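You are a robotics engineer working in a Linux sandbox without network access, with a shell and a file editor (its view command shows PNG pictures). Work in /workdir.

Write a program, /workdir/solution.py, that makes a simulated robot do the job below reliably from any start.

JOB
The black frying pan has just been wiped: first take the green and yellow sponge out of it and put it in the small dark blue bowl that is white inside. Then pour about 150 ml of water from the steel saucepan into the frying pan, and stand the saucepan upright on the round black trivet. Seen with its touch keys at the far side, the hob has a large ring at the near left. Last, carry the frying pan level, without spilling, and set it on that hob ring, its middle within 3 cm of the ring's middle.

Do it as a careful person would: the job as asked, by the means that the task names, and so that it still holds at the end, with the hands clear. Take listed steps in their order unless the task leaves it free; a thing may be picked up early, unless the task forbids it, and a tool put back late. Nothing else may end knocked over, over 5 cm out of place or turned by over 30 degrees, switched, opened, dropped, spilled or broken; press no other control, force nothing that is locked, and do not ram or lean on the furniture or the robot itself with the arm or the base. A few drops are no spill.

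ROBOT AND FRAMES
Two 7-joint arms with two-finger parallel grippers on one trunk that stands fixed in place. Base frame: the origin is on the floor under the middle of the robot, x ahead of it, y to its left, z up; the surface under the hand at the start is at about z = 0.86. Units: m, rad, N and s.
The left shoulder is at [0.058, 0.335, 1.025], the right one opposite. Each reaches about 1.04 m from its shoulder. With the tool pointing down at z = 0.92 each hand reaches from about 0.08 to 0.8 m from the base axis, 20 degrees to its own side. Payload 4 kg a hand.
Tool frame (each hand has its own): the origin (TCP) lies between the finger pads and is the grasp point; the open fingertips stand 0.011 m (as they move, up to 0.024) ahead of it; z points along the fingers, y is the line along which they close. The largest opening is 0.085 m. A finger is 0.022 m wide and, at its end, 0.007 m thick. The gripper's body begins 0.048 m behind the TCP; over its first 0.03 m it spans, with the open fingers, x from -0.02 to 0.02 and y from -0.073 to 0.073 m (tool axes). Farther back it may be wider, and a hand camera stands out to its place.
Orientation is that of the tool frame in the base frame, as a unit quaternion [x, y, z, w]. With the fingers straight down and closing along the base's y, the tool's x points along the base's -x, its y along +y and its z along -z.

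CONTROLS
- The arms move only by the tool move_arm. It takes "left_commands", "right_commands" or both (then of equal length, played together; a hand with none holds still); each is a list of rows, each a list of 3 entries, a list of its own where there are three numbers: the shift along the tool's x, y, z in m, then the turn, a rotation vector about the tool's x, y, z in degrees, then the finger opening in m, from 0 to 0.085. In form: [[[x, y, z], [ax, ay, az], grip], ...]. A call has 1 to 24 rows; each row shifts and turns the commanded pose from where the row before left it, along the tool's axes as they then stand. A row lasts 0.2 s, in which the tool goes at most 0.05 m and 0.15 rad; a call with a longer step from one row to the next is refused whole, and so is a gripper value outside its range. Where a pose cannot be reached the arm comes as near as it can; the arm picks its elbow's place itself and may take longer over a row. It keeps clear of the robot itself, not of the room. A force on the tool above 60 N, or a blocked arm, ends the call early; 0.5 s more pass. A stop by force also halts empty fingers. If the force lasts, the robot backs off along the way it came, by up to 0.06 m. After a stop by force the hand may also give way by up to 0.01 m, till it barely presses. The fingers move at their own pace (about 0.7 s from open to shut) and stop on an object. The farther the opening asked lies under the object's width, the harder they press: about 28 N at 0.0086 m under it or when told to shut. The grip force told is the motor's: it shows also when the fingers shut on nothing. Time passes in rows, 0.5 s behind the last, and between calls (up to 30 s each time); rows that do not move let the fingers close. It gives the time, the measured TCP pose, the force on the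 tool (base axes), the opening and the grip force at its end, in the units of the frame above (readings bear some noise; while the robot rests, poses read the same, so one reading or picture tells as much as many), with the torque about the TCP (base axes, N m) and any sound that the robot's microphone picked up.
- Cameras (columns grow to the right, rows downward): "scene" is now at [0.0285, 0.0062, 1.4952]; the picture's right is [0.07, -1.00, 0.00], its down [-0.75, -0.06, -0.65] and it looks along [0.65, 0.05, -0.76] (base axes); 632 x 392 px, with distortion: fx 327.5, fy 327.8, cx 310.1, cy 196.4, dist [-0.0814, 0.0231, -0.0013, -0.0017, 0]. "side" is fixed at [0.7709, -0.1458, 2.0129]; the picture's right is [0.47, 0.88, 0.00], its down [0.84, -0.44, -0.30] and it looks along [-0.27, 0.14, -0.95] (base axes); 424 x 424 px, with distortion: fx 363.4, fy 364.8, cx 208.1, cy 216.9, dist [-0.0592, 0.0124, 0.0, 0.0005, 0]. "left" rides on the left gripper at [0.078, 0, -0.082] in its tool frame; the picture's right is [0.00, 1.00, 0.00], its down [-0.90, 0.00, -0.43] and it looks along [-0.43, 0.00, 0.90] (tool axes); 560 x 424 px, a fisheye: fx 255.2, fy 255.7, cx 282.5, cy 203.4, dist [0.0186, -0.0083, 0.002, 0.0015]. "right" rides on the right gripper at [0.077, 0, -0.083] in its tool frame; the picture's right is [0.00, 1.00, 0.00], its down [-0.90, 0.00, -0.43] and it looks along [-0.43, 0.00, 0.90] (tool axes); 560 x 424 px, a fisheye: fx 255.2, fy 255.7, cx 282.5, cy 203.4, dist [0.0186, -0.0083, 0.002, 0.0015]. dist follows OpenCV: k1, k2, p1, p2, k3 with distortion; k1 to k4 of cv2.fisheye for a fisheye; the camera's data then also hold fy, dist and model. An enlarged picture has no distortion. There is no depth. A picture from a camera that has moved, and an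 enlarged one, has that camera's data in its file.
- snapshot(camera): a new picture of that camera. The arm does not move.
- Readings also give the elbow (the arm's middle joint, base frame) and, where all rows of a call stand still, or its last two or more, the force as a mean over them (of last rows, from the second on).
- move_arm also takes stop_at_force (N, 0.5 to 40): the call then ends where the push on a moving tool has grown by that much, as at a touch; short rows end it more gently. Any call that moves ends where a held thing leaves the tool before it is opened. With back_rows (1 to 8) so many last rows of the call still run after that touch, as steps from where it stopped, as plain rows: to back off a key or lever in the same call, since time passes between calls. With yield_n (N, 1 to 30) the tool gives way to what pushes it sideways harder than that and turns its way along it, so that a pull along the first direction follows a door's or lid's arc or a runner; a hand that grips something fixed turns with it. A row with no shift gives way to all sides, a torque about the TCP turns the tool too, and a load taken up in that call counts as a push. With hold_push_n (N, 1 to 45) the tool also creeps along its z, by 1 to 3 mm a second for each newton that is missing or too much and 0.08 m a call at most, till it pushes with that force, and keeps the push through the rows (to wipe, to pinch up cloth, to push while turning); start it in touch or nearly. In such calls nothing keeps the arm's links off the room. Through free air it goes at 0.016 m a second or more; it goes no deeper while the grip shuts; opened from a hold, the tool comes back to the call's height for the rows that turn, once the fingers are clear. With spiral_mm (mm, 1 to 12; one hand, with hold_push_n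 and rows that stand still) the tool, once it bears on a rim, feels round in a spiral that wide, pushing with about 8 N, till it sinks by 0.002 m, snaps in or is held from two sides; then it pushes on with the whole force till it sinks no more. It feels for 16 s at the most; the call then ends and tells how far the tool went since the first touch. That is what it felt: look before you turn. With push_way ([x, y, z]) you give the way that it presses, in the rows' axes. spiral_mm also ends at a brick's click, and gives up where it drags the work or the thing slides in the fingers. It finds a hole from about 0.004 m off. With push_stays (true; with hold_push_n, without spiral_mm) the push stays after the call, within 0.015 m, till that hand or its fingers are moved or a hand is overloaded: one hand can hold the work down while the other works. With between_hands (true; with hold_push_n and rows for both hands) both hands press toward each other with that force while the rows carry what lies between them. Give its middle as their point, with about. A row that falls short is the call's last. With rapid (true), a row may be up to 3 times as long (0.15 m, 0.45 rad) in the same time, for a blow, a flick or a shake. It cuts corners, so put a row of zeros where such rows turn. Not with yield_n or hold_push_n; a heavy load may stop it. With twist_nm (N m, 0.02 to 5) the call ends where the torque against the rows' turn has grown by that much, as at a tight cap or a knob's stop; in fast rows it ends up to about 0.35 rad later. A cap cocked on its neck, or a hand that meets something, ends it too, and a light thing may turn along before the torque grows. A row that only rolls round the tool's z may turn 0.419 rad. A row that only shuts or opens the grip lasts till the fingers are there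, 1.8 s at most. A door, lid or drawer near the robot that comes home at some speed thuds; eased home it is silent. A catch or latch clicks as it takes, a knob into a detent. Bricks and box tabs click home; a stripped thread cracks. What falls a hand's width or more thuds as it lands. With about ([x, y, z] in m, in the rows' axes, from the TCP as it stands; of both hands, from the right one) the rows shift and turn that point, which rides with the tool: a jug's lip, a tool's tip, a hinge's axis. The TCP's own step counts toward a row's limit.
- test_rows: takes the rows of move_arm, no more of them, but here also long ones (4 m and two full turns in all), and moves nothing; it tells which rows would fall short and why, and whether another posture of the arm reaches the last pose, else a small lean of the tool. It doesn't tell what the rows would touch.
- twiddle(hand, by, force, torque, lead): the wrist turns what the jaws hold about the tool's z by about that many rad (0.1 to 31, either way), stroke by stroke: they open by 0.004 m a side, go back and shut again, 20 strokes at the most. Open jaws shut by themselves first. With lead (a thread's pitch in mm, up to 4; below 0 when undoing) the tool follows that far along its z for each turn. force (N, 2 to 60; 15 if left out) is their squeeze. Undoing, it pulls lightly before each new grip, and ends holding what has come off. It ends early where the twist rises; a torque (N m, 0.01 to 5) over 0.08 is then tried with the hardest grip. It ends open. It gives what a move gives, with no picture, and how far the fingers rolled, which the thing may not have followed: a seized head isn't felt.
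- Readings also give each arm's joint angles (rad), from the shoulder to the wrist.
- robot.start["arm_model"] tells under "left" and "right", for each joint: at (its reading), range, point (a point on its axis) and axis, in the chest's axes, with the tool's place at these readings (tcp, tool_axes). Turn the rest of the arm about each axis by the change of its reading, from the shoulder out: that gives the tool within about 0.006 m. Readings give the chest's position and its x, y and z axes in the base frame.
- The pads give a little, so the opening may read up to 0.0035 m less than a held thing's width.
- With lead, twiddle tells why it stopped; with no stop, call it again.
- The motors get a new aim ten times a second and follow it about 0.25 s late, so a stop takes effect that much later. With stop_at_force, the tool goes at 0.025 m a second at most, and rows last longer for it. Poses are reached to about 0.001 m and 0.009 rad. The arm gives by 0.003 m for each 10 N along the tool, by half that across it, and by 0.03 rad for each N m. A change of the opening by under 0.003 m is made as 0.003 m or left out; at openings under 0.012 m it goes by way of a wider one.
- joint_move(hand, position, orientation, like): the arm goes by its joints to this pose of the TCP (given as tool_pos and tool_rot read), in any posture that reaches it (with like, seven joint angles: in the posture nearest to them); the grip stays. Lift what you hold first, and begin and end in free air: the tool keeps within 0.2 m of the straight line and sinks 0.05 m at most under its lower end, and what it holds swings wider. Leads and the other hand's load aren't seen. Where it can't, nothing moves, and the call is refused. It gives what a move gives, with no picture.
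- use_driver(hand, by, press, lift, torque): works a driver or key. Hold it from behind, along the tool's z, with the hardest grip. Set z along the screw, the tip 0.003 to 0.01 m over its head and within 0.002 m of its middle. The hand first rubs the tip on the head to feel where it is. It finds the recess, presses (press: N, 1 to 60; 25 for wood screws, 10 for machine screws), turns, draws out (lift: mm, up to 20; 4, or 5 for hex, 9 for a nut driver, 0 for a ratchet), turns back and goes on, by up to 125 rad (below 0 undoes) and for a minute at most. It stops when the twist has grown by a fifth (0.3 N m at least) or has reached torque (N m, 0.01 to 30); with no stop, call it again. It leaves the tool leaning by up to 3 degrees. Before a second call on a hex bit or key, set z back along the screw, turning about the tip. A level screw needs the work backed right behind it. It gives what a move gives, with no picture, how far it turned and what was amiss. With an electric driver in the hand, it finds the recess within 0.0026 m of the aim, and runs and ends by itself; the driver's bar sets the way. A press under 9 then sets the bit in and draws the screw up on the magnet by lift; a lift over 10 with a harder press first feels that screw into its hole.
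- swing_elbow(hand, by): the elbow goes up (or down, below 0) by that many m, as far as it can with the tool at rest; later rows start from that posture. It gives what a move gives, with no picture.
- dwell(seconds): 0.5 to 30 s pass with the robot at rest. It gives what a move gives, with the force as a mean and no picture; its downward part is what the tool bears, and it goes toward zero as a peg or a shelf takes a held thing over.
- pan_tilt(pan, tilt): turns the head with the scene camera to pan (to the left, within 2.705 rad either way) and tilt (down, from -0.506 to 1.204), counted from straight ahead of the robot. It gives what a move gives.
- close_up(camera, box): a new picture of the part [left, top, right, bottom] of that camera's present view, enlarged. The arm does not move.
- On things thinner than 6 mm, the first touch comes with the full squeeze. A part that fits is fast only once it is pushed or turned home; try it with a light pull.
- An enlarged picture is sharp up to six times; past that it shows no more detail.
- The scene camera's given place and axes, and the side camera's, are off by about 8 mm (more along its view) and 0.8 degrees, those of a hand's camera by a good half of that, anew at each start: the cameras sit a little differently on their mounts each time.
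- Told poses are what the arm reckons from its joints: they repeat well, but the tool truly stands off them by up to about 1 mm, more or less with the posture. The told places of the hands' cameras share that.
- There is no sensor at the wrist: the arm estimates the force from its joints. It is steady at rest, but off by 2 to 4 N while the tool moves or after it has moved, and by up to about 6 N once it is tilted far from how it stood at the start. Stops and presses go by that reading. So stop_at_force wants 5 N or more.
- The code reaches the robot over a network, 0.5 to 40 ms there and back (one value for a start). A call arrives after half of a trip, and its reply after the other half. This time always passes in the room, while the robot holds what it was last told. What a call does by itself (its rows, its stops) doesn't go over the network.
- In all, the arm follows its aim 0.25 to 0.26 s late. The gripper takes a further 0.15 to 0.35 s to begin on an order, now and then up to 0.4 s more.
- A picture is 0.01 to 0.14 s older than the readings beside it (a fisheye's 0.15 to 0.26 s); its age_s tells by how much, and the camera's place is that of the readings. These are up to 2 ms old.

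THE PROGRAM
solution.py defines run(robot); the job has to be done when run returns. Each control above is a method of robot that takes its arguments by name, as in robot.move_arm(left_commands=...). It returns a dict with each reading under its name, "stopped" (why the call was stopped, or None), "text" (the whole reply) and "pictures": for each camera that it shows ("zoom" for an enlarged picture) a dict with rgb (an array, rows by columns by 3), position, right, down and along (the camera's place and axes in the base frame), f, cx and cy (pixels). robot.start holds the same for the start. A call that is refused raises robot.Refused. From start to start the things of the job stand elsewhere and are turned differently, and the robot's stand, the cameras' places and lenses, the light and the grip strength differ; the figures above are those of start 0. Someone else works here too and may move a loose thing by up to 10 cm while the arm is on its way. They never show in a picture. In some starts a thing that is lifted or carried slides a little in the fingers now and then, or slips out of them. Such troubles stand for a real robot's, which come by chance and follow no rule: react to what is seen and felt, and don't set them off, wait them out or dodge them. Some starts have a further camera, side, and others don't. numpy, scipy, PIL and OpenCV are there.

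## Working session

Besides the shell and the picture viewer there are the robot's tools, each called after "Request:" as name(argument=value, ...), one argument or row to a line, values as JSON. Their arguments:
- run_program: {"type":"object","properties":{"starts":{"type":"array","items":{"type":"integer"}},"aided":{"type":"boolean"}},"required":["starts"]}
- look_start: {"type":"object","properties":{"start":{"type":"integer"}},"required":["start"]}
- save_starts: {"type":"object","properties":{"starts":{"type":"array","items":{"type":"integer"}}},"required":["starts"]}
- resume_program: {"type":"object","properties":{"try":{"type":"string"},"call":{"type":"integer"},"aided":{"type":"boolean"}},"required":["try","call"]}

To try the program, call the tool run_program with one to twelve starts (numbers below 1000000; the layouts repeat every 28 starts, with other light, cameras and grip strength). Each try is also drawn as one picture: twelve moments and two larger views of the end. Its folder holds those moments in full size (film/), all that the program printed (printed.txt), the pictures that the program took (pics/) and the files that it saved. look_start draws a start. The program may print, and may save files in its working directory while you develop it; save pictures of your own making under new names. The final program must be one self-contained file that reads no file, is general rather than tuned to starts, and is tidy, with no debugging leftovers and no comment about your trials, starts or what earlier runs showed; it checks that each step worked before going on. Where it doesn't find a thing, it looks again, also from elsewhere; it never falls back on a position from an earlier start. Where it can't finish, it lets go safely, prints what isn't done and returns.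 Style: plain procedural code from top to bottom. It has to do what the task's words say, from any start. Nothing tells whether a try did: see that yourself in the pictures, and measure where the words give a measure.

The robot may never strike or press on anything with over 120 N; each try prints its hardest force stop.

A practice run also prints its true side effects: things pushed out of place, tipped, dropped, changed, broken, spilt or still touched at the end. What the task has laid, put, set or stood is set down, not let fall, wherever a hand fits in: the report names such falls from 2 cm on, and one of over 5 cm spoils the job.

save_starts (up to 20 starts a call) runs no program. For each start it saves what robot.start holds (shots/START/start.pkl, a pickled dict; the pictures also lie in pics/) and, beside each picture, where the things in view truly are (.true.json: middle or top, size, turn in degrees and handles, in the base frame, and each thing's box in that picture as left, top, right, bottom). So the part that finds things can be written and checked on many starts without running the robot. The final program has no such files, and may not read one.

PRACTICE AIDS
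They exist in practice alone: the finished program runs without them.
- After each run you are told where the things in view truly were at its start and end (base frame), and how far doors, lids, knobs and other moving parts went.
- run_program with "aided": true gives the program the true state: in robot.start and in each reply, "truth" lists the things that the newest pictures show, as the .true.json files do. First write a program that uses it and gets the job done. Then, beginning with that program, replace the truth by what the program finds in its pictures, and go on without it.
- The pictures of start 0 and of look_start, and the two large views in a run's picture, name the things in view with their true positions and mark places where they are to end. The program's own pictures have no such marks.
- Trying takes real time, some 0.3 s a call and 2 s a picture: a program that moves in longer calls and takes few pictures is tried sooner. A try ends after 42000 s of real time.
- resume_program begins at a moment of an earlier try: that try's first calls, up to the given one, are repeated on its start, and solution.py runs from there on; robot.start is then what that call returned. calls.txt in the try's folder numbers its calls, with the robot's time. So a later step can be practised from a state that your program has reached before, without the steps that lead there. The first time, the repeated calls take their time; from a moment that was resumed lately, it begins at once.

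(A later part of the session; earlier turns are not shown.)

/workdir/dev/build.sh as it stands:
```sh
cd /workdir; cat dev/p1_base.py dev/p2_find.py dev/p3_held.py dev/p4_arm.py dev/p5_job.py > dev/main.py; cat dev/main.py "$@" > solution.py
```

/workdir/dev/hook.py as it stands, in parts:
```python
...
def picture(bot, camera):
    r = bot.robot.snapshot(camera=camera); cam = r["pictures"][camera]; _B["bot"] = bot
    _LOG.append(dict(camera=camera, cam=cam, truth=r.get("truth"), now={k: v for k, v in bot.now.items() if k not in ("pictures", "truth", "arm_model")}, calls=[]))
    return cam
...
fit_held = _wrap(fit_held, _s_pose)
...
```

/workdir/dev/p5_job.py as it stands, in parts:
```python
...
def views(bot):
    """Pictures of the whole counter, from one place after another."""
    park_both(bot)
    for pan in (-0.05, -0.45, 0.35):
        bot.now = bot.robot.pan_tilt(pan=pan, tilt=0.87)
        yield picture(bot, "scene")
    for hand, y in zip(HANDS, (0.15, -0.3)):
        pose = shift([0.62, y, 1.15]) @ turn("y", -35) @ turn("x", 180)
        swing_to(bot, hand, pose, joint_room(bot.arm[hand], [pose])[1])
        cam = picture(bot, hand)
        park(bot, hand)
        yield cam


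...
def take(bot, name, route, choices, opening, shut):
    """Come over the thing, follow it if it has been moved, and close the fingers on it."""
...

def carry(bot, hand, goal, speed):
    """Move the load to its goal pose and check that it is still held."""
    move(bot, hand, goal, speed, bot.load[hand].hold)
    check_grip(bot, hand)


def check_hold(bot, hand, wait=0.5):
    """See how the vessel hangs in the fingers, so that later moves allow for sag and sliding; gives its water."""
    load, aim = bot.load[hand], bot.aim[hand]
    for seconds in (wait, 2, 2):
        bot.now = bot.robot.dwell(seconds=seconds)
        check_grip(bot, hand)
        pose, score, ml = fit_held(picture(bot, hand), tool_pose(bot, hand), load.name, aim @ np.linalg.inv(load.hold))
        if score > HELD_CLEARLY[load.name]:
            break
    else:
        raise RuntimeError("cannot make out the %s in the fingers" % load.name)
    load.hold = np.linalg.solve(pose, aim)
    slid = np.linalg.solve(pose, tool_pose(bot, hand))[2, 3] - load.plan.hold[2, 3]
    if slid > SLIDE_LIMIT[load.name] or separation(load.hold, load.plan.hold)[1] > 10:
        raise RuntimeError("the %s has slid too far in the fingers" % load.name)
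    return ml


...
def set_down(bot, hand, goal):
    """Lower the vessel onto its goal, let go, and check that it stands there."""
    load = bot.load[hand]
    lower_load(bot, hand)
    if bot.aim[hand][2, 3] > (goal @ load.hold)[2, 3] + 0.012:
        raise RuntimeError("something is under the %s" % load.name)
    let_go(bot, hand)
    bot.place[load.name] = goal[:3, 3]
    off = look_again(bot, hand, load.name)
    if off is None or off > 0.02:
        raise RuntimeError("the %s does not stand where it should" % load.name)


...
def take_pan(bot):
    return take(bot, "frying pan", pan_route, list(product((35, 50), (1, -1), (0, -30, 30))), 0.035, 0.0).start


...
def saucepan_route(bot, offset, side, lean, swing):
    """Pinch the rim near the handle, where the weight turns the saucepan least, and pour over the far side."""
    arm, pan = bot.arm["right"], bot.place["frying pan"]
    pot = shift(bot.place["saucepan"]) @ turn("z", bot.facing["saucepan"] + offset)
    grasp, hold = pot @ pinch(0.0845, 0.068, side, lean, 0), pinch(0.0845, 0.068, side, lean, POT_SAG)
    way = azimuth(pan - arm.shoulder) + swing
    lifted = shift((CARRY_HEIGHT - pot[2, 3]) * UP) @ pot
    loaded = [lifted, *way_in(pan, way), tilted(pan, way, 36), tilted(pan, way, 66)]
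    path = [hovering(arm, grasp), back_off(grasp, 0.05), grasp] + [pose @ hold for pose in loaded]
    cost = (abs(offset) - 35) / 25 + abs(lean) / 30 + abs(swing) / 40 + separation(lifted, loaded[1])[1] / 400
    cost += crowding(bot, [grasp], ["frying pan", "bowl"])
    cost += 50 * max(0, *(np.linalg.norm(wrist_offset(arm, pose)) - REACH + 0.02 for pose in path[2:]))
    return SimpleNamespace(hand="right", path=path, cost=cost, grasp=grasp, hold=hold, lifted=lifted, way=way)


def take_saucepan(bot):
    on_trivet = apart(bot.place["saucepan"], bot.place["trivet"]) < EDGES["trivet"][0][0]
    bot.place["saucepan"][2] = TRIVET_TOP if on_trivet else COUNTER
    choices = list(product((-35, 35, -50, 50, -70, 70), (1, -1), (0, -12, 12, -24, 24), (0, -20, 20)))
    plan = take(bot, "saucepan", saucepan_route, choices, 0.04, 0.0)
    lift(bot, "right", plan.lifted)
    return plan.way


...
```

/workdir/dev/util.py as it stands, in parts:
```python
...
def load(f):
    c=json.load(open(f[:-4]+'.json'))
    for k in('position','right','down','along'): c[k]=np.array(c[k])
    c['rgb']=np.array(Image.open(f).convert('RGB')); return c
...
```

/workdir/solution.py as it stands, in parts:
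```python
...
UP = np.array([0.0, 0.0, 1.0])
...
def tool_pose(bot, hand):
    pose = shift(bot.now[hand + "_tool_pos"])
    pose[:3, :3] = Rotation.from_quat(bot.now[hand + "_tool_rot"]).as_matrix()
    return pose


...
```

```bash
cd /workdir; cat dev/hook.py; cat dev/brief.py; cat dev/p2_find.py; cat dev/e12.py
```

```text
# ======== practice only
import pickle as _pk, time as _time
_LOG = []
_B = {}
_TN = {"frying pan": ("frying pan", .0745), "saucepan": ("saucepan", .083), "bowl": ("navy flowered bowl", 0), "trivet": ("trivet", 0), "sponge": ("sponge", 0), "ring": ("hob back right ring", 0)}
def _true(name, truth):
    n, off = _TN[name]
    for t in truth or []:
        if t["name"] == n and ("centre" in t or name in ("ring", "trivet")):
            return np.array(t.get("centre", t.get("top"))) - off * heading(t.get("yaw", 0.)), t
    return None, None
def picture(bot, camera):
    r = bot.robot.snapshot(camera=camera); cam = r["pictures"][camera]; _B["bot"] = bot
    _LOG.append(dict(camera=camera, cam=cam, truth=r.get("truth"), now={k: v for k, v in bot.now.items() if k not in ("pictures", "truth", "arm_model")}, calls=[]))
    return cam
def _wrap(fn, show):
    def f(*a, **k):
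        t = _time.process_time(); out = fn(*a, **k); show(out, _time.process_time() - t, *a); return out
    return f
def _s_round(out, dt, cam, name, near, within, by_looks):
    _LOG[-1]["calls"].append(("round", name, near.copy(), within, by_looks)); c, t = _true(name, _LOG[-1]["truth"])
    print("  #%d %s %s" % (len(_LOG) - 1, _LOG[-1]["camera"], name), [("%.2f" % s, np.round((p - (near if c is None else c))[:2] * 1000).astype(int).tolist()) for s, p in out[:2]], "NOTRUTH" if c is None else "")
round_things = _wrap(round_things, _s_round)
def _s_handle(out, dt, bot, cam, name):
    _LOG[-1]["calls"].append(("handle", name, bot.place[name].copy())); c, t = _true(name, _LOG[-1]["truth"])
    print("     handle", bot.facing[name], t and t["yaw"])
note_handle = _wrap(note_handle, _s_handle)
def _s_sponge(out, dt, cam, near, within):
    _LOG[-1]["calls"].append(("sponge", near.copy(), within)); c, t = _true("sponge", _LOG[-1]["truth"])
    print("  #%d %s sponge" % (len(_LOG) - 1, _LOG[-1]["camera"]), out and (np.round((out[0] - (near if c is None else c))[:2] * 1000), round(out[1])))
sponge_in = _wrap(sponge_in, _s_sponge)
def _s_pose(out, dt, cam, tool, name, guess):
    _LOG[-1]["calls"].append(("held", name, tool, guess, _B["bot"].load[_LOG[-1]["camera"]].plan.hold)); c, t = _true(name, _LOG[-1]["truth"]); n = _B["bot"].now; h = _LOG[-1]["camera"]
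    sag = Rotation.from_matrix((_B["bot"].load[h].plan.hold @ np.linalg.solve(_B["bot"].aim[h], out[0]))[:3, :3]).as_rotvec(degrees=True)
    print("  #%d t %.0f held %s score %.2f sag %.1f %.1f z %.0f tilt %.1f true %s foot %s w %s fz %s ml %.0f brim %.1f" % (len(_LOG) - 1, n["time_s"], name, out[1], sag[0], sag[1], 1000 * np.linalg.solve(out[0], tool[:, 3])[2], np.degrees(np.arccos(out[0][2, 2])), t and t["tilt"], t and t["foot_top_z"][0], n[h + "_width"], n[h + "_wrist_force"][2], out[2], brim_tilt(out[2])))
fit_held = _wrap(fit_held, _s_pose)
def _s_choose(out, dt, bot, route, *a):
    print("  plan", route.__name__, out and (out.choice, round(out.cost, 2), np.round(out.joints, 1).tolist()), "%.1fs" % dt)
choose = _wrap(choose, _s_choose)
_T0 = _time.time()
def _s_feel(out, dt, bot, hand, goal, force, hold=np.eye(4)):
    print("  feel t", bot.now["time_s"], "real %.0f" % (_time.time() - _T0), out, "left %.1f mm" % (1000 * separation(tool_pose(bot, hand), goal @ hold)[0]), bot.now[hand + "_wrist_force"], (bot.now["stopped"] or "")[:70])
feel_to = _wrap(feel_to, _s_feel)
def _s_grip(out, dt, bot, hand, opening):
    print("  grip", opening, bot.now[hand + "_width"], bot.now[hand + "_grasp_force"], bot.now[hand + "_joint angles"])
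set_grip = _wrap(set_grip, _s_grip)
_run = run
def run(robot):
    import builtins
    lines = []; show = builtins.print
    def quiet(*a):
        s = " ".join(str(x) for x in a); lines.append(s)
        if not s.startswith("  "): show(s)
    globals()["print"] = quiet
    try:
        _run(robot)
    except Exception:
        import traceback; quiet(traceback.format_exc())
    finally:
        _pk.dump(_LOG, open("log.pkl", "wb")); open("log.txt", "w").write("\n".join(lines) + "\n")
import sys,re,glob
for d in sorted(glob.glob('runs/%s_*'%sys.argv[1])):
    out=[]
    for l in open(d+'/log.txt'):
        m=re.search(r't (\d+) held (\w+).* score (\S+) sag (\S+) (\S+) z (\S+) tilt (\S+) true (\S+) foot (\S+) w (\S+) fz (\S+) ml (\S+)',l)
        if m: g=m.groups(); out.append('P%s'%g[5] if g[1]=='frying' else 's%s/%s%s'%(g[5],g[11],'@%.0f'%float(g[6]) if float(g[6])>6 else '')+('!'+g[2] if float(g[2])<0.33 else ''))
        elif l.startswith('While'): out.append('['+l.split(':')[1].strip()[:38]+']')
        elif l.startswith('  feel') and 'True' in l: out.append('stop%s'%re.search(r'left (\d+)',l).group(1))
        elif not l.startswith('  '): out.append(l.strip()[:60])
    r=re.findall(r'real (\d+)',open(d+'/log.txt').read())
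    print(d[9:],' '.join(out),'real',r[-1:])
# ---------------------------------------------------------------- things that stand

def likeness(cam, field, name, spot):
    """How much the picture in and around a circle looks like the named thing (0 to 1)."""
    light = brightness(cam)
    radius, height = EDGES[name][0]

    def shade(points):
        return sample(light, project(cam, spot + points))

    inside = disc(0.78 * radius, height)
    bars = np.linalg.norm(sample(field, project(cam, spot + inside)).mean(0))
    if name == "ring":  # a thin bright line
        line = np.max([shade(circle(radius + d, 0)) for d in (-0.002, 0, 0.002)], 0)
        beside = np.maximum(shade(circle(radius - 0.009, 0)), shade(circle(radius + 0.009, 0)))
        measure = np.percentile(line - beside, 60) / 0.4
    elif name == "trivet":  # parallel bars
        measure = bars / 0.5
    elif name == "bowl":  # white inside, dark outside
        measure = np.percentile(shade(inside), 70) - np.percentile(shade(circle(0.047, 0.025)), 15)
    elif name == "saucepan":  # plain grey, like the counter
        measure = min((0.8 - abs(np.median(shade(inside)) - np.median(light))) / 0.45, 1.4 - 1.6 * bars)
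    else:
        measure = 1.0
    return float(np.clip(measure, 0, 1))


def round_things(cam, name, near, within, by_looks):
    """Places of the named round thing around the foot point near, as (score, foot point), the best first."""
    pixel = np.linalg.norm(near + EDGES[name][0][1] * UP - cam["position"]) / cam["f"]
    step = max(0.003, 1.3 * pixel)
    coarse, fine = edge_field(cam, 0.6 * step / pixel), edge_field(cam, max(0.8, 0.001 / pixel))

    def match(field, spots, count):
        each = [edge_match(cam, field, spots[..., None, :] + circle(r, h, count)).mean(-1) for r, h in EDGES[name]]
        return (np.mean(each, 0) + np.min(each, 0)) / 2

    ticks = np.arange(-within, within, step)
    grid = near + np.dstack(np.meshgrid(ticks, ticks, [0]))
    scores = np.array([match(coarse, row, 40) for row in grid], np.float32)
    peaks = (scores == cv2.dilate(scores, np.ones((7, 7)))) & (np.linalg.norm(grid - near, axis=-1) < within)
    found = []
    for spot in grid[peaks][np.argsort(-scores[peaks])[:12]]:
        spot = spot + maximise(lambda d: match(fine, spot + d, 64) - 0.02 * (d[:, 2] / (2 * pixel + 0.003)) ** 2,
                               np.zeros(3), [step, step, step], 8)
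        score = match(fine, spot, 96) * (likeness(cam, fine, name, spot) if by_looks else 1)
        found.append((score, np.r_[spot[:2], near[2]]))
    return sorted(found, key=lambda item: -item[0])


def handle_scores(cam, name, spot):
    """Evidence for the handle at each whole degree of azimuth: both of its sides show as edges."""
    field = edge_field(cam, 1.0)
    radius, height = np.linspace(*HANDLE[name], 24).T
    along = heading(np.arange(360.0))[:, None]
    middle = spot + radius[:, None] * along + height[:, None] * UP
    across = unit(np.cross(along, middle - cam["position"]))
    sides = [np.max([edge_match(cam, field, middle + side * half * across) for half in (0.006, 0.009, 0.012)], 0)
             for side in (-1, 1)]
    return np.minimum(*sides).mean(1)


def sponge_colours(cam):
    red, green, blue = np.moveaxis(np.log(cv2.GaussianBlur(cam["rgb"], (3, 3), 0).astype(np.float32) + 8), -1, 0)
    return (green - red > 0.2) & (green - blue > 0.12), (green - blue > 0.5) & (red - green < 0.3)


def sponge_in(cam, near, within):
    """The middle of the sponge's top, taken to be as high as near, and the azimuth of its long side; or None."""
    ticks = np.arange(-within, within, 0.002)
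    grid = near + np.dstack(np.meshgrid(ticks, ticks, [0]))
    pixels = project(cam, grid)
    for mask in sponge_colours(cam):
        plan = cv2.morphologyEx(sample(mask.astype(np.uint8), pixels), cv2.MORPH_OPEN, np.ones((3, 3)))
        _, labels, stats, _ = cv2.connectedComponentsWithStats(plan)
        for label in 1 + np.argsort(-stats[1:, cv2.CC_STAT_AREA])[:3]:
            (x, y), sides, angle = cv2.minAreaRect(np.float32(grid[labels == label][:, :2] * 1000))
            if 55 < max(sides) < 130 and 35 < min(sides) < 90:
                return np.array([x / 1000, y / 1000, near[2]]), angle if sides[0] > sides[1] else angle + 90
    return None



# ======== dry run
def pour(bot, pan, way):
    carry(bot, "right", tilted(pan, way, 20, 0, 0.938), 0.06)
    check_hold(bot, "right", 1)
    picture(bot, "scene")
    return 150
```

```bash
cd /workdir; python3 dev/brief.py 021; nproc; cat runs/021_start104/log.txt | cut -c1-220 | head -120
```

```text
start100 P42 P42 s66/441 s67/482 P43 s66/478 s63/439@20 Poured 150 ml. s66/481 s67/468 s66/469 s64/449 stop48 P43 P43 P43 P42 P42 P42 stop29 The job is done. real ['1330']
start101 P33 P34 P35 s71/421 s71/406 s72/425 s72/394 P35 s73/416 s71/404@21 Poured 150 ml. s79/422 s80/406 s79/425 s80/415 stop56 P34 P34 P34 P34 P34 stop30 The job is done. real ['1234']
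start102 P30 P31 s72/327 s73/342 s74/321 s74/354 P32 s75/356 s75/365@20 Poured 150 ml. s76/312 s77/326 s78/312 s77/330 stop50 P32 P31 P32 P32 P31 P31 stop29 The job is done. real ['596']
start103 P44 P45 s77/395 s80/358 s80/388 P49 [the frying pan has slid too far in the] stop36 stop34 s72/363 s73/380 P46 [the frying pan has slid too far in the] stop25 stop34 s75/364 s75/386 P43 s75/361 s77/366@20 Poured 150 ml. s82/340 s81/360 s82/366 stop51 P43 P43 P43 P43 P43 stop30 The job is done. real ['1377']
start104 P39 P42 P43 s61/375 s60/338 s63/341 s64/313 s62/228!0.31 P43 s65/350 s69/328@21 Poured 150 ml. s70/363 s63/218 stop55 [something is under the saucepan.] stop54 stop31 s62/342 s62/350 stop29 P39 P40 P40 P46 [the frying pan has slid too far in the] stop33 P39 P39 P61 [the frying pan has slid too far in the] stop53 P41 P41 stop30 The job is done. real ['1378']
start105 P38 P39 s66/449!0.32 s66/439 s65/432 P39 s66/438 s66/440@20 Poured 150 ml. s66/450 s67/443 s69/448 s67/439 stop48 P42 P41 P42 P41 P40 P41 stop30 The job is done. real ['1324']
start106 P37 P37 s73/399 s73/386 s74/397 s73/400 P41 s74/407 s75/380@20 Poured 150 ml. s77/388 s76/394 s77/393 s79/402 stop55 P41 P41 P41 P41 P42 P42 stop33 The job is done. real ['1390']
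start107 P37 P38 P38 s66/254 s70/272 s75/394 s68/424 P39 s68/405 s68/417@20 Poured 150 ml. s68/408 s68/268 s70/312!0.27 stop52 P39 P39 P39 P38 P39 stop31 The job is done. real ['1022']
start108 P40 P45 [the frying pan has slid too far in the] stop34 P42 P43 s62/231 s65/245 s71/359 s67/370 P43 s64/376 s63/343@20 Poured 150 ml. s66/392 s63/211 s66/176 stop49 P43 P43 P43 P47 [the frying pan has slid too far in the] stop36 P40 P41 stop30 The job is done. real ['1235']
start109 P30 P30 P29 s64/501!0.31 s63/265!0.30 s71/509 s65/467 P27 s63/469 s64/491@20 Poured 150 ml. s66/481 s65/474!0.31 s64/482!0.29 stop48 P29 P29 P28 P28 P28 stop31 The job is done. real ['783']
start32 s70/408 s72/405 s73/417 P29 s73/420 s72/385@20 Poured 150 ml. s82/393 s82/447 s83/421 s81/413 s80/425 stop58 P31 P31 P30 P31 P31 P30 stop28 The job is done. real ['1148']
start56 P59 [the frying pan has slid too far in the] stop47 P40 P42 P42 s69/428 s71/247 s76/413 s73/448 P43 s72/460 s76/456@21 Poured 150 ml. s78/453 s76/277 s81/443 stop68 P43 P43 P42 P43 P44 stop33 The job is done. real ['1337']
2
  #0 scene frying pan [('0.77', [10, 6]), ('0.53', [-183, 311])] 
     handle 69.0 70.0
  #0 scene saucepan [('0.85', [-151, 417]), ('0.69', [4, 7])] 
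     handle 342.0 -18.0
  #0 scene bowl [('0.90', [11, 6]), ('0.50', [-356, -20])] 
  #0 scene sponge (array([6., 8.]), 90)
  plan sponge_route (('left', 270.0, 12, 65, 0), 0.37, [0.3, 0.7, -0.0, 0.9, -0.2, 1.5, 1.2]) 0.2s
  #1 left sponge (array([-1.,  1.]), 90)
  plan sponge_route (('left', 270.0, 12, 65, 0), 0.37, [0.4, 0.7, -0.0, 0.9, -0.2, 1.5, 1.2]) 0.0s
  #2 left sponge (array([-1., -2.]), 90)
  feel t 29.6 real 40 False left 0.4 mm [-0.5, 0.6, -0.9] 
  grip 0.048 0.0501 6.6 [0.332, 0.757, -0.056, 1.255, -0.188, 1.058, 1.288]
  #3 left bowl [('0.78', [-1, 0]), ('0.27', [15, -87])] 
  #4 left bowl [('0.40', [25, -7]), ('0.34', [75, -21])] 
  feel t 46.4 real 140 False left 1.8 mm [-1.0, -0.5, 0.1] 
  grip 0.085 0.0852 0.0 [0.241, 1.126, -0.031, 0.899, -0.41, -0.019, 0.433]
  #5 left bowl [('0.70', [4, -1]), ('0.26', [31, 79])] 
  #7 scene ring [('0.94', [10, 12]), ('0.00', [202, -289])] 
  #7 scene trivet [('0.60', [-4, 14]), ('0.33', [-25, 15])] 
  #8 right trivet [('0.38', [4, 7]), ('0.32', [9, 4])] 
  #9 left ring [('0.97', [0, -1]), ('0.22', [-39, 57])] 
  #10 scene frying pan [('0.77', [9, 6]), ('0.53', [-184, 310])] 
     handle 70.0 70.0
  #10 scene saucepan [('0.71', [4, 7]), ('0.50', [-151, 417])] 
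     handle 342.0 -18.0
  plan pan_route ((35, -1, 0), 0.0, [-0.2, 0.4, -0.0, 1.5, -0.6, 1.3, 0.1]) 0.0s
  #11 left frying pan [('0.62', [-1, -2]), ('0.18', [34, -29])] 
     handle 69.0 70.0
  plan pan_route ((35, -1, 0), 0.0, [-0.2, 0.4, -0.0, 1.5, -0.6, 1.3, 0.1]) 0.0s
  #12 left frying pan [('0.57', [-3, -7]), ('0.29', [-55, -116])] 
  feel t 85.5 real 197 False left 1.1 mm [-0.1, 0.4, 1.3] 
  grip 0.0 0.0039 25.7 [-0.091, 0.6, -0.103, 1.707, -0.675, 0.826, 0.229]
  #13 t 90 held frying pan score 0.83 sag -0.3 1.0 z 39 tilt 1.1 true 1 foot 0.881 w 0.0039 fz -5.0 ml 0 brim 80.0
  feel t 94.2 real 212 False left 1.1 mm [-0.6, 0.1, -5.1] 
  #14 t 95 held frying pan score 0.81 sag 0.9 1.4 z 42 tilt 1.4 true 1 foot 0.88 w 0.0036 fz -5.2 ml 0 brim 80.0
  feel t 99.2 real 221 False left 0.9 mm [-1.9, 0.3, -5.9] 
  #15 t 100 held frying pan score 0.82 sag 0.8 1.5 z 43 tilt 0.2 true 1 foot 0.888 w 0.0036 fz -5.7 ml 31 brim 76.1
  plan saucepan_route ((-35, -1, 12, 0), np.float64(0.64), [-0.2, 0.8, 0.0, 0.5, -0.2, 1.6, -2.3]) 0.2s
  #16 right saucepan [('0.58', [0, -9]), ('0.17', [-47, -1])] 
     handle 343.0 -18.0
  plan saucepan_route ((-35, -1, 12, 0), np.float64(0.64), [-0.2, 0.8, 0.0, 0.5, -0.2, 1.6, -2.3]) 0.0s
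  #17 right saucepan [('0.58', [0, -5]), ('0.40', [-19, 18])] 
  feel t 116.0 real 251 False left 0.7 mm [0.0, 1.1, 0.2] 
  grip 0.0 0.0051 26.9 [-0.188, 0.935, 0.037, 0.775, -0.201, 1.312, -2.229]
  #18 t 122 held saucepan score 0.45 sag 0.1 0.5 z 61 tilt 0.5 true 0 foot 0.896 w 0.0045 fz -9.4 ml 375 brim 44.3
  feel t 127.1 real 276 False left 1.0 mm [1.3, -0.8, -10.8] 
  #19 t 128 held saucepan score 0.47 sag 0.2 0.8 z 60 tilt 0.7 true 0 foot 0.894 w 0.0045 fz -9.8 ml 338 brim 46.3
  feel t 133.3 real 290 False left 0.9 mm [1.9, -0.7, -10.3] 
  #20 t 134 held saucepan score 0.38 sag -0.9 0.5 z 63 tilt 0.8 true 2 foot 0.882 w 0.0045 fz -9.8 ml 341 brim 46.1
  feel t 139.7 real 305 False left 0.6 mm [1.3, -1.5, -8.5] 
  #21 t 141 held saucepan score 0.34 sag -1.9 0.7 z 64 tilt 1.4 true 2 foot 0.883 w 0.0045 fz -7.7 ml 313 brim 47.7
  feel t 147.1 real 321 False left 1.3 mm [1.1, 1.2, -8.3] 
  #22 t 148 held saucepan score 0.31 sag -1.3 2.4 z 62 tilt 1.8 true 1 foot 0.889 w 0.0045 fz -9.1 ml 228 brim 53.4
  #23 t 152 held frying pan score 0.83 sag 0.7 1.3 z 43 tilt 9.2 true 10 foot 0.862 w 0.0036 fz -5.2 ml 123 brim 63.0
  #24 t 156 held saucepan score 0.36 sag -1.6 0.8 z 65 tilt 1.6 true 2 foot 0.911 w 0.0045 fz -13.4 ml 350 brim 45.6
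  #25 t 167 held saucepan score 0.48 sag -3.5 -0.0 z 69 tilt 20.9 true 22 foot 0.908 w 0.0048 fz -9.6 ml 328 brim 46.8
Poured 150 ml.
  #27 scene trivet [('0.22', [108, 60]), ('0.21', [-25, 15])] 
  plan trivet_route ((-25,), 0.0, [0.3, 0.8, -0.0, 0.9, -0.2, 1.6, -1.1]) 0.0s
  feel t 193.7 real 1018 False left 2.0 mm [1.9, -0.3, -9.2] 
  #28 t 195 held saucepan score 0.41 sag -2.8 -0.2 z 70 tilt 0.8 true 1 foot 0.888 w 0.0048 fz -9.8 ml 363 brim 44.9
  feel t 200.9 real 1038 False left 1.3 mm [1.9, 0.4, -11.3] 
  #29 t 202 held saucepan score 0.41 sag -1.2 -0.3 z 63 tilt 1.5 true 2 foot 0.888 w 0.0048 fz -9.9 ml 218 brim 54.2
  #30 scene trivet [('0.16', [-17, 22]), ('0.12', [17, 15])] 
  feel t 205.1 real 1052 True left 55.5 mm [1.1, 0.0, -7.4] stopped in row 6 (right hand): the force on the tool changed by as muc
While standing the saucepan on the trivet: something is under the saucepan.
  feel t 206.2 real 1055 True left 54.7 mm [0.8, 0.4, -6.8] stopped in row 3 (right hand): the force on the tool changed by as muc
  grip 0.04 0.0399 0.1 [0.045, 0.276, 0.082, 1.897, -0.281, 0.794, -2.409]
  feel t 214.1 real 1072 True left 31.5 mm [-1.1, -0.1, -3.4] stopped in row 4 (left hand): the force on the tool changed by as much
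  grip 0.035 0.0348 0.1 [-0.171, 0.405, -0.166, 2.073, -0.766, 0.688, 0.393]
  #31 scene frying pan [('0.80', [9, 5]), ('0.53', [-75, 303])] 
     handle 69.0 70.0
  #31 scene saucepan [('0.78', [12, 3]), ('0.46', [-14, 291])] 
     handle 334.0 -26.0
  plan saucepan_route ((35, -1, 0, 0), np.float64(0.09), [0.2, 0.5, -0.0, 1.2, 0.0, 1.5, -1.7]) 0.1s
  #32 right saucepan [('0.50', [8, -2]), ('0.33', [-13, 3])] 
     handle 334.0 -26.0
  plan saucepan_route ((35, -1, 0, 0), np.float64(0.09), [0.2, 0.5, -0.0, 1.2, 0.0, 1.5, -1.7]) 0.0s
  #33 right saucepan [('0.59', [7, 0]), ('0.24', [0, -33])] 
  feel t 246.0 real 1131 False left 0.9 mm [0.3, -0.3, 1.3] 
  grip 0.0 0.0039 25.8 [0.229, 0.565, -0.047, 1.417, 0.023, 1.187, -1.695]
  #34 t 251 held saucepan score 0.44 sag 0.5 0.5 z 62 tilt 0.7 true 0 foot 0.897 w 0.0036 fz -9.8 ml 342 brim 46.0
  #35 scene trivet [('0.12', [-2, 10]), ('0.10', [61, 7])] 
  plan trivet_route ((-25,), 0.0, [0.2, 0.6, -0.0, 1.4, 0.0, 1.3, -1.7]) 0.0s
  feel t 253.6 real 1152 False left 0.9 mm [0.2, 1.6, -9.6] 
  #36 t 255 held saucepan score 0.46 sag 0.6 0.7 z 62 tilt 0.2 true 0 foot 0.891 w 0.0036 fz -9.7 ml 350 brim 45.6
  #37 scene trivet [('0.13', [-20, 17]), ('0.09', [38, 3])] 
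  feel t 258.0 real 1165 True left 29.2 mm [-0.1, -0.3, -9.0] stopped in row 6 (right hand): the force on the tool changed by as muc
  grip 0.04 0.0399 0.1 [0.239, 0.543, -0.044, 1.457, 0.028, 1.183, -1.682]
  #38 right saucepan [('0.49', [9, -1]), ('0.29', [-3, 14])] 
  #39 scene frying pan [('0.80', [9, 5]), ('0.53', [-73, 304])] 
     handle 69.0 70.0
  plan pan_route ((35, -1, 0), 0.0, [-0.2, 0.2, -0.0, 1.8, -0.6, 1.2, 0.2]) 0.0s
  #40 left frying pan [('0.58', [-2, -1]), ('0.32', [-14, 1])] 
     handle 69.0 70.0
  plan pan_route ((35, -1, 0), 0.0, [-0.2, 0.1, -0.0, 1.8, -0.6, 1.2, 0.2]) 0.0s
  #41 left frying pan [('0.55', [-4, -3]), ('0.15', [94, 5])] 
  feel t 280.3 real 1206 False left 0.7 mm [-0.4, 0.3, -0.1] 
  grip 0.0 0.0039 25.6 [-0.166, 0.412, -0.143, 2.079, -0.801, 0.703, 0.431]
  #42 t 286 held frying pan score 0.82 sag -0.4 0.7 z 39 tilt 0.8 true 1 foot 0.883 w 0.0039 fz -4.3 ml 46 brim 73.4
  feel t 290.8 real 1226 False left 1.5 mm [-0.7, -0.8, -6.3] 
  #43 t 292 held frying pan score 0.78 sag -0.5 0.9 z 40 tilt 0.8 true 0 foot 0.885 w 0.0039 fz -6.2 ml 0 brim 80.0
  feel t 296.9 real 1238 False left 0.9 mm [-0.1, -0.4, -5.1] 
  #44 t 298 held frying pan score 0.78 sag -0.6 1.1 z 40 tilt 0.8 true 0 foot 0.887 w 0.0039 fz -5.1 ml 11 brim 80.0
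  feel t 303.3 real 1250 False left 1.5 mm [-0.3, 0.4, -4.4] 
  #45 t 304 held frying pan score 0.79 sag 1.0 1.3 z 46 tilt 1.6 true 2 foot 0.879 w 0.0036 fz -4.3 ml 0 brim 80.0
While setting the frying pan on the ring: the frying pan has slid too far in the fingers.
  feel t 307.3 real 1259 True left 33.2 mm [-1.6, 0.7, -2.9] stopped in row 8 (left hand): the force on the tool changed by as much
  grip 0.035 0.0348 0.0 [-0.641, 0.433, 0.052, 2.009, -0.597, 1.049, 0.841]
  #46 scene frying pan [('0.81', [11, 12]), ('0.32', [171, -240])] 
     handle 69.0 71.0
  plan pan_route ((35, 1, 0), 0.0, [-0.8, 0.3, 0.0, 1.6, -0.5, 1.6, -2.5]) 0.0s
  #47 left frying pan [('0.76', [2, -3]), ('0.22', [-29, 63])] 
     handle 71.0 71.0
  plan pan_route ((35, 1, 0), 0.0, [-0.8, 0.2, 0.0, 1.7, -0.5, 1.5, -2.5]) 0.0s
  #48 left frying pan [('0.71', [4, -4]), ('0.36', [-3, 15])] 
  feel t 331.8 real 1298 False left 0.4 mm [-0.1, 0.2, -0.8] 
  grip 0.0 0.0036 25.8 [-0.663, 0.426, 0.021, 2.04, -0.618, 1.002, -2.307]
  #49 t 336 held frying pan score 0.90 sag 0.1 0.1 z 39 tilt 0.2 true 0 foot 0.882 w 0.0036 fz -6.7 ml 9 brim 80.0
  feel t 339.7 real 1313 False left 0.5 mm [0.7, -0.5, -5.7] 
```

```bash
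cd /workdir; cp dev/p5_job.py dev/old/p5_job_021.py; python3 - <<'E'
p='dev/p5_job.py'; s=open(p).read()
s=s.replace('''def carry(bot, hand, goal, speed):''','''def take_vessel(bot, name, route, choices, opening):
    """Pinch the vessel's wall. It still stands at a known height, which shows how far the hand's camera is off."""
    plan = take(bot, name, route, choices, opening, 0.0)
    tool = tool_pose(bot, plan.hand)
    seen = fit_held(picture(bot, plan.hand), tool, name, plan.start)[0]
    error = np.linalg.solve(seen, tool)[2, 3] - np.linalg.solve(plan.start, tool)[2, 3]
    bot.load[plan.hand].camera_error = error * UP @ tool[:3, :3]
    return plan


def carry(bot, hand, goal, speed):''')
s=s.replace('''        pose, score, ml = fit_held(picture(bot, hand), tool_pose(bot, hand), load.name, aim @ np.linalg.inv(load.hold))
''','''        cam = picture(bot, hand)
        cam["position"] = cam["position"] + aim[:3, :3] @ load.camera_error
        pose, score, ml = fit_held(cam, tool_pose(bot, hand), load.name, aim @ np.linalg.inv(load.hold))
''')
s=s.replace('(goal @ load.hold)[2, 3] + 0.012','(goal @ load.hold)[2, 3] + 0.016')
s=s.replace('''    return take(bot, "frying pan", pan_route, list(product((35, 50), (1, -1), (0, -30, 30))), 0.035, 0.0).start''','''    return take_vessel(bot, "frying pan", pan_route, list(product((35, 50), (1, -1), (0, -30, 30))), 0.035).start''')
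s=s.replace('hold=hold, lifted=lifted, way=way)','hold=hold, start=pot, lifted=lifted, way=way)')
s=s.replace('take(bot, "saucepan", saucepan_route, choices, 0.04, 0.0)','take_vessel(bot, "saucepan", saucepan_route, choices, 0.04)')
open(p,'w').write(s)
E
sh dev/build.sh dev/hook.py; python3 -c "
import ast;ast.parse(open('/workdir/solution.py').read())"
```

```text
(no output)
```

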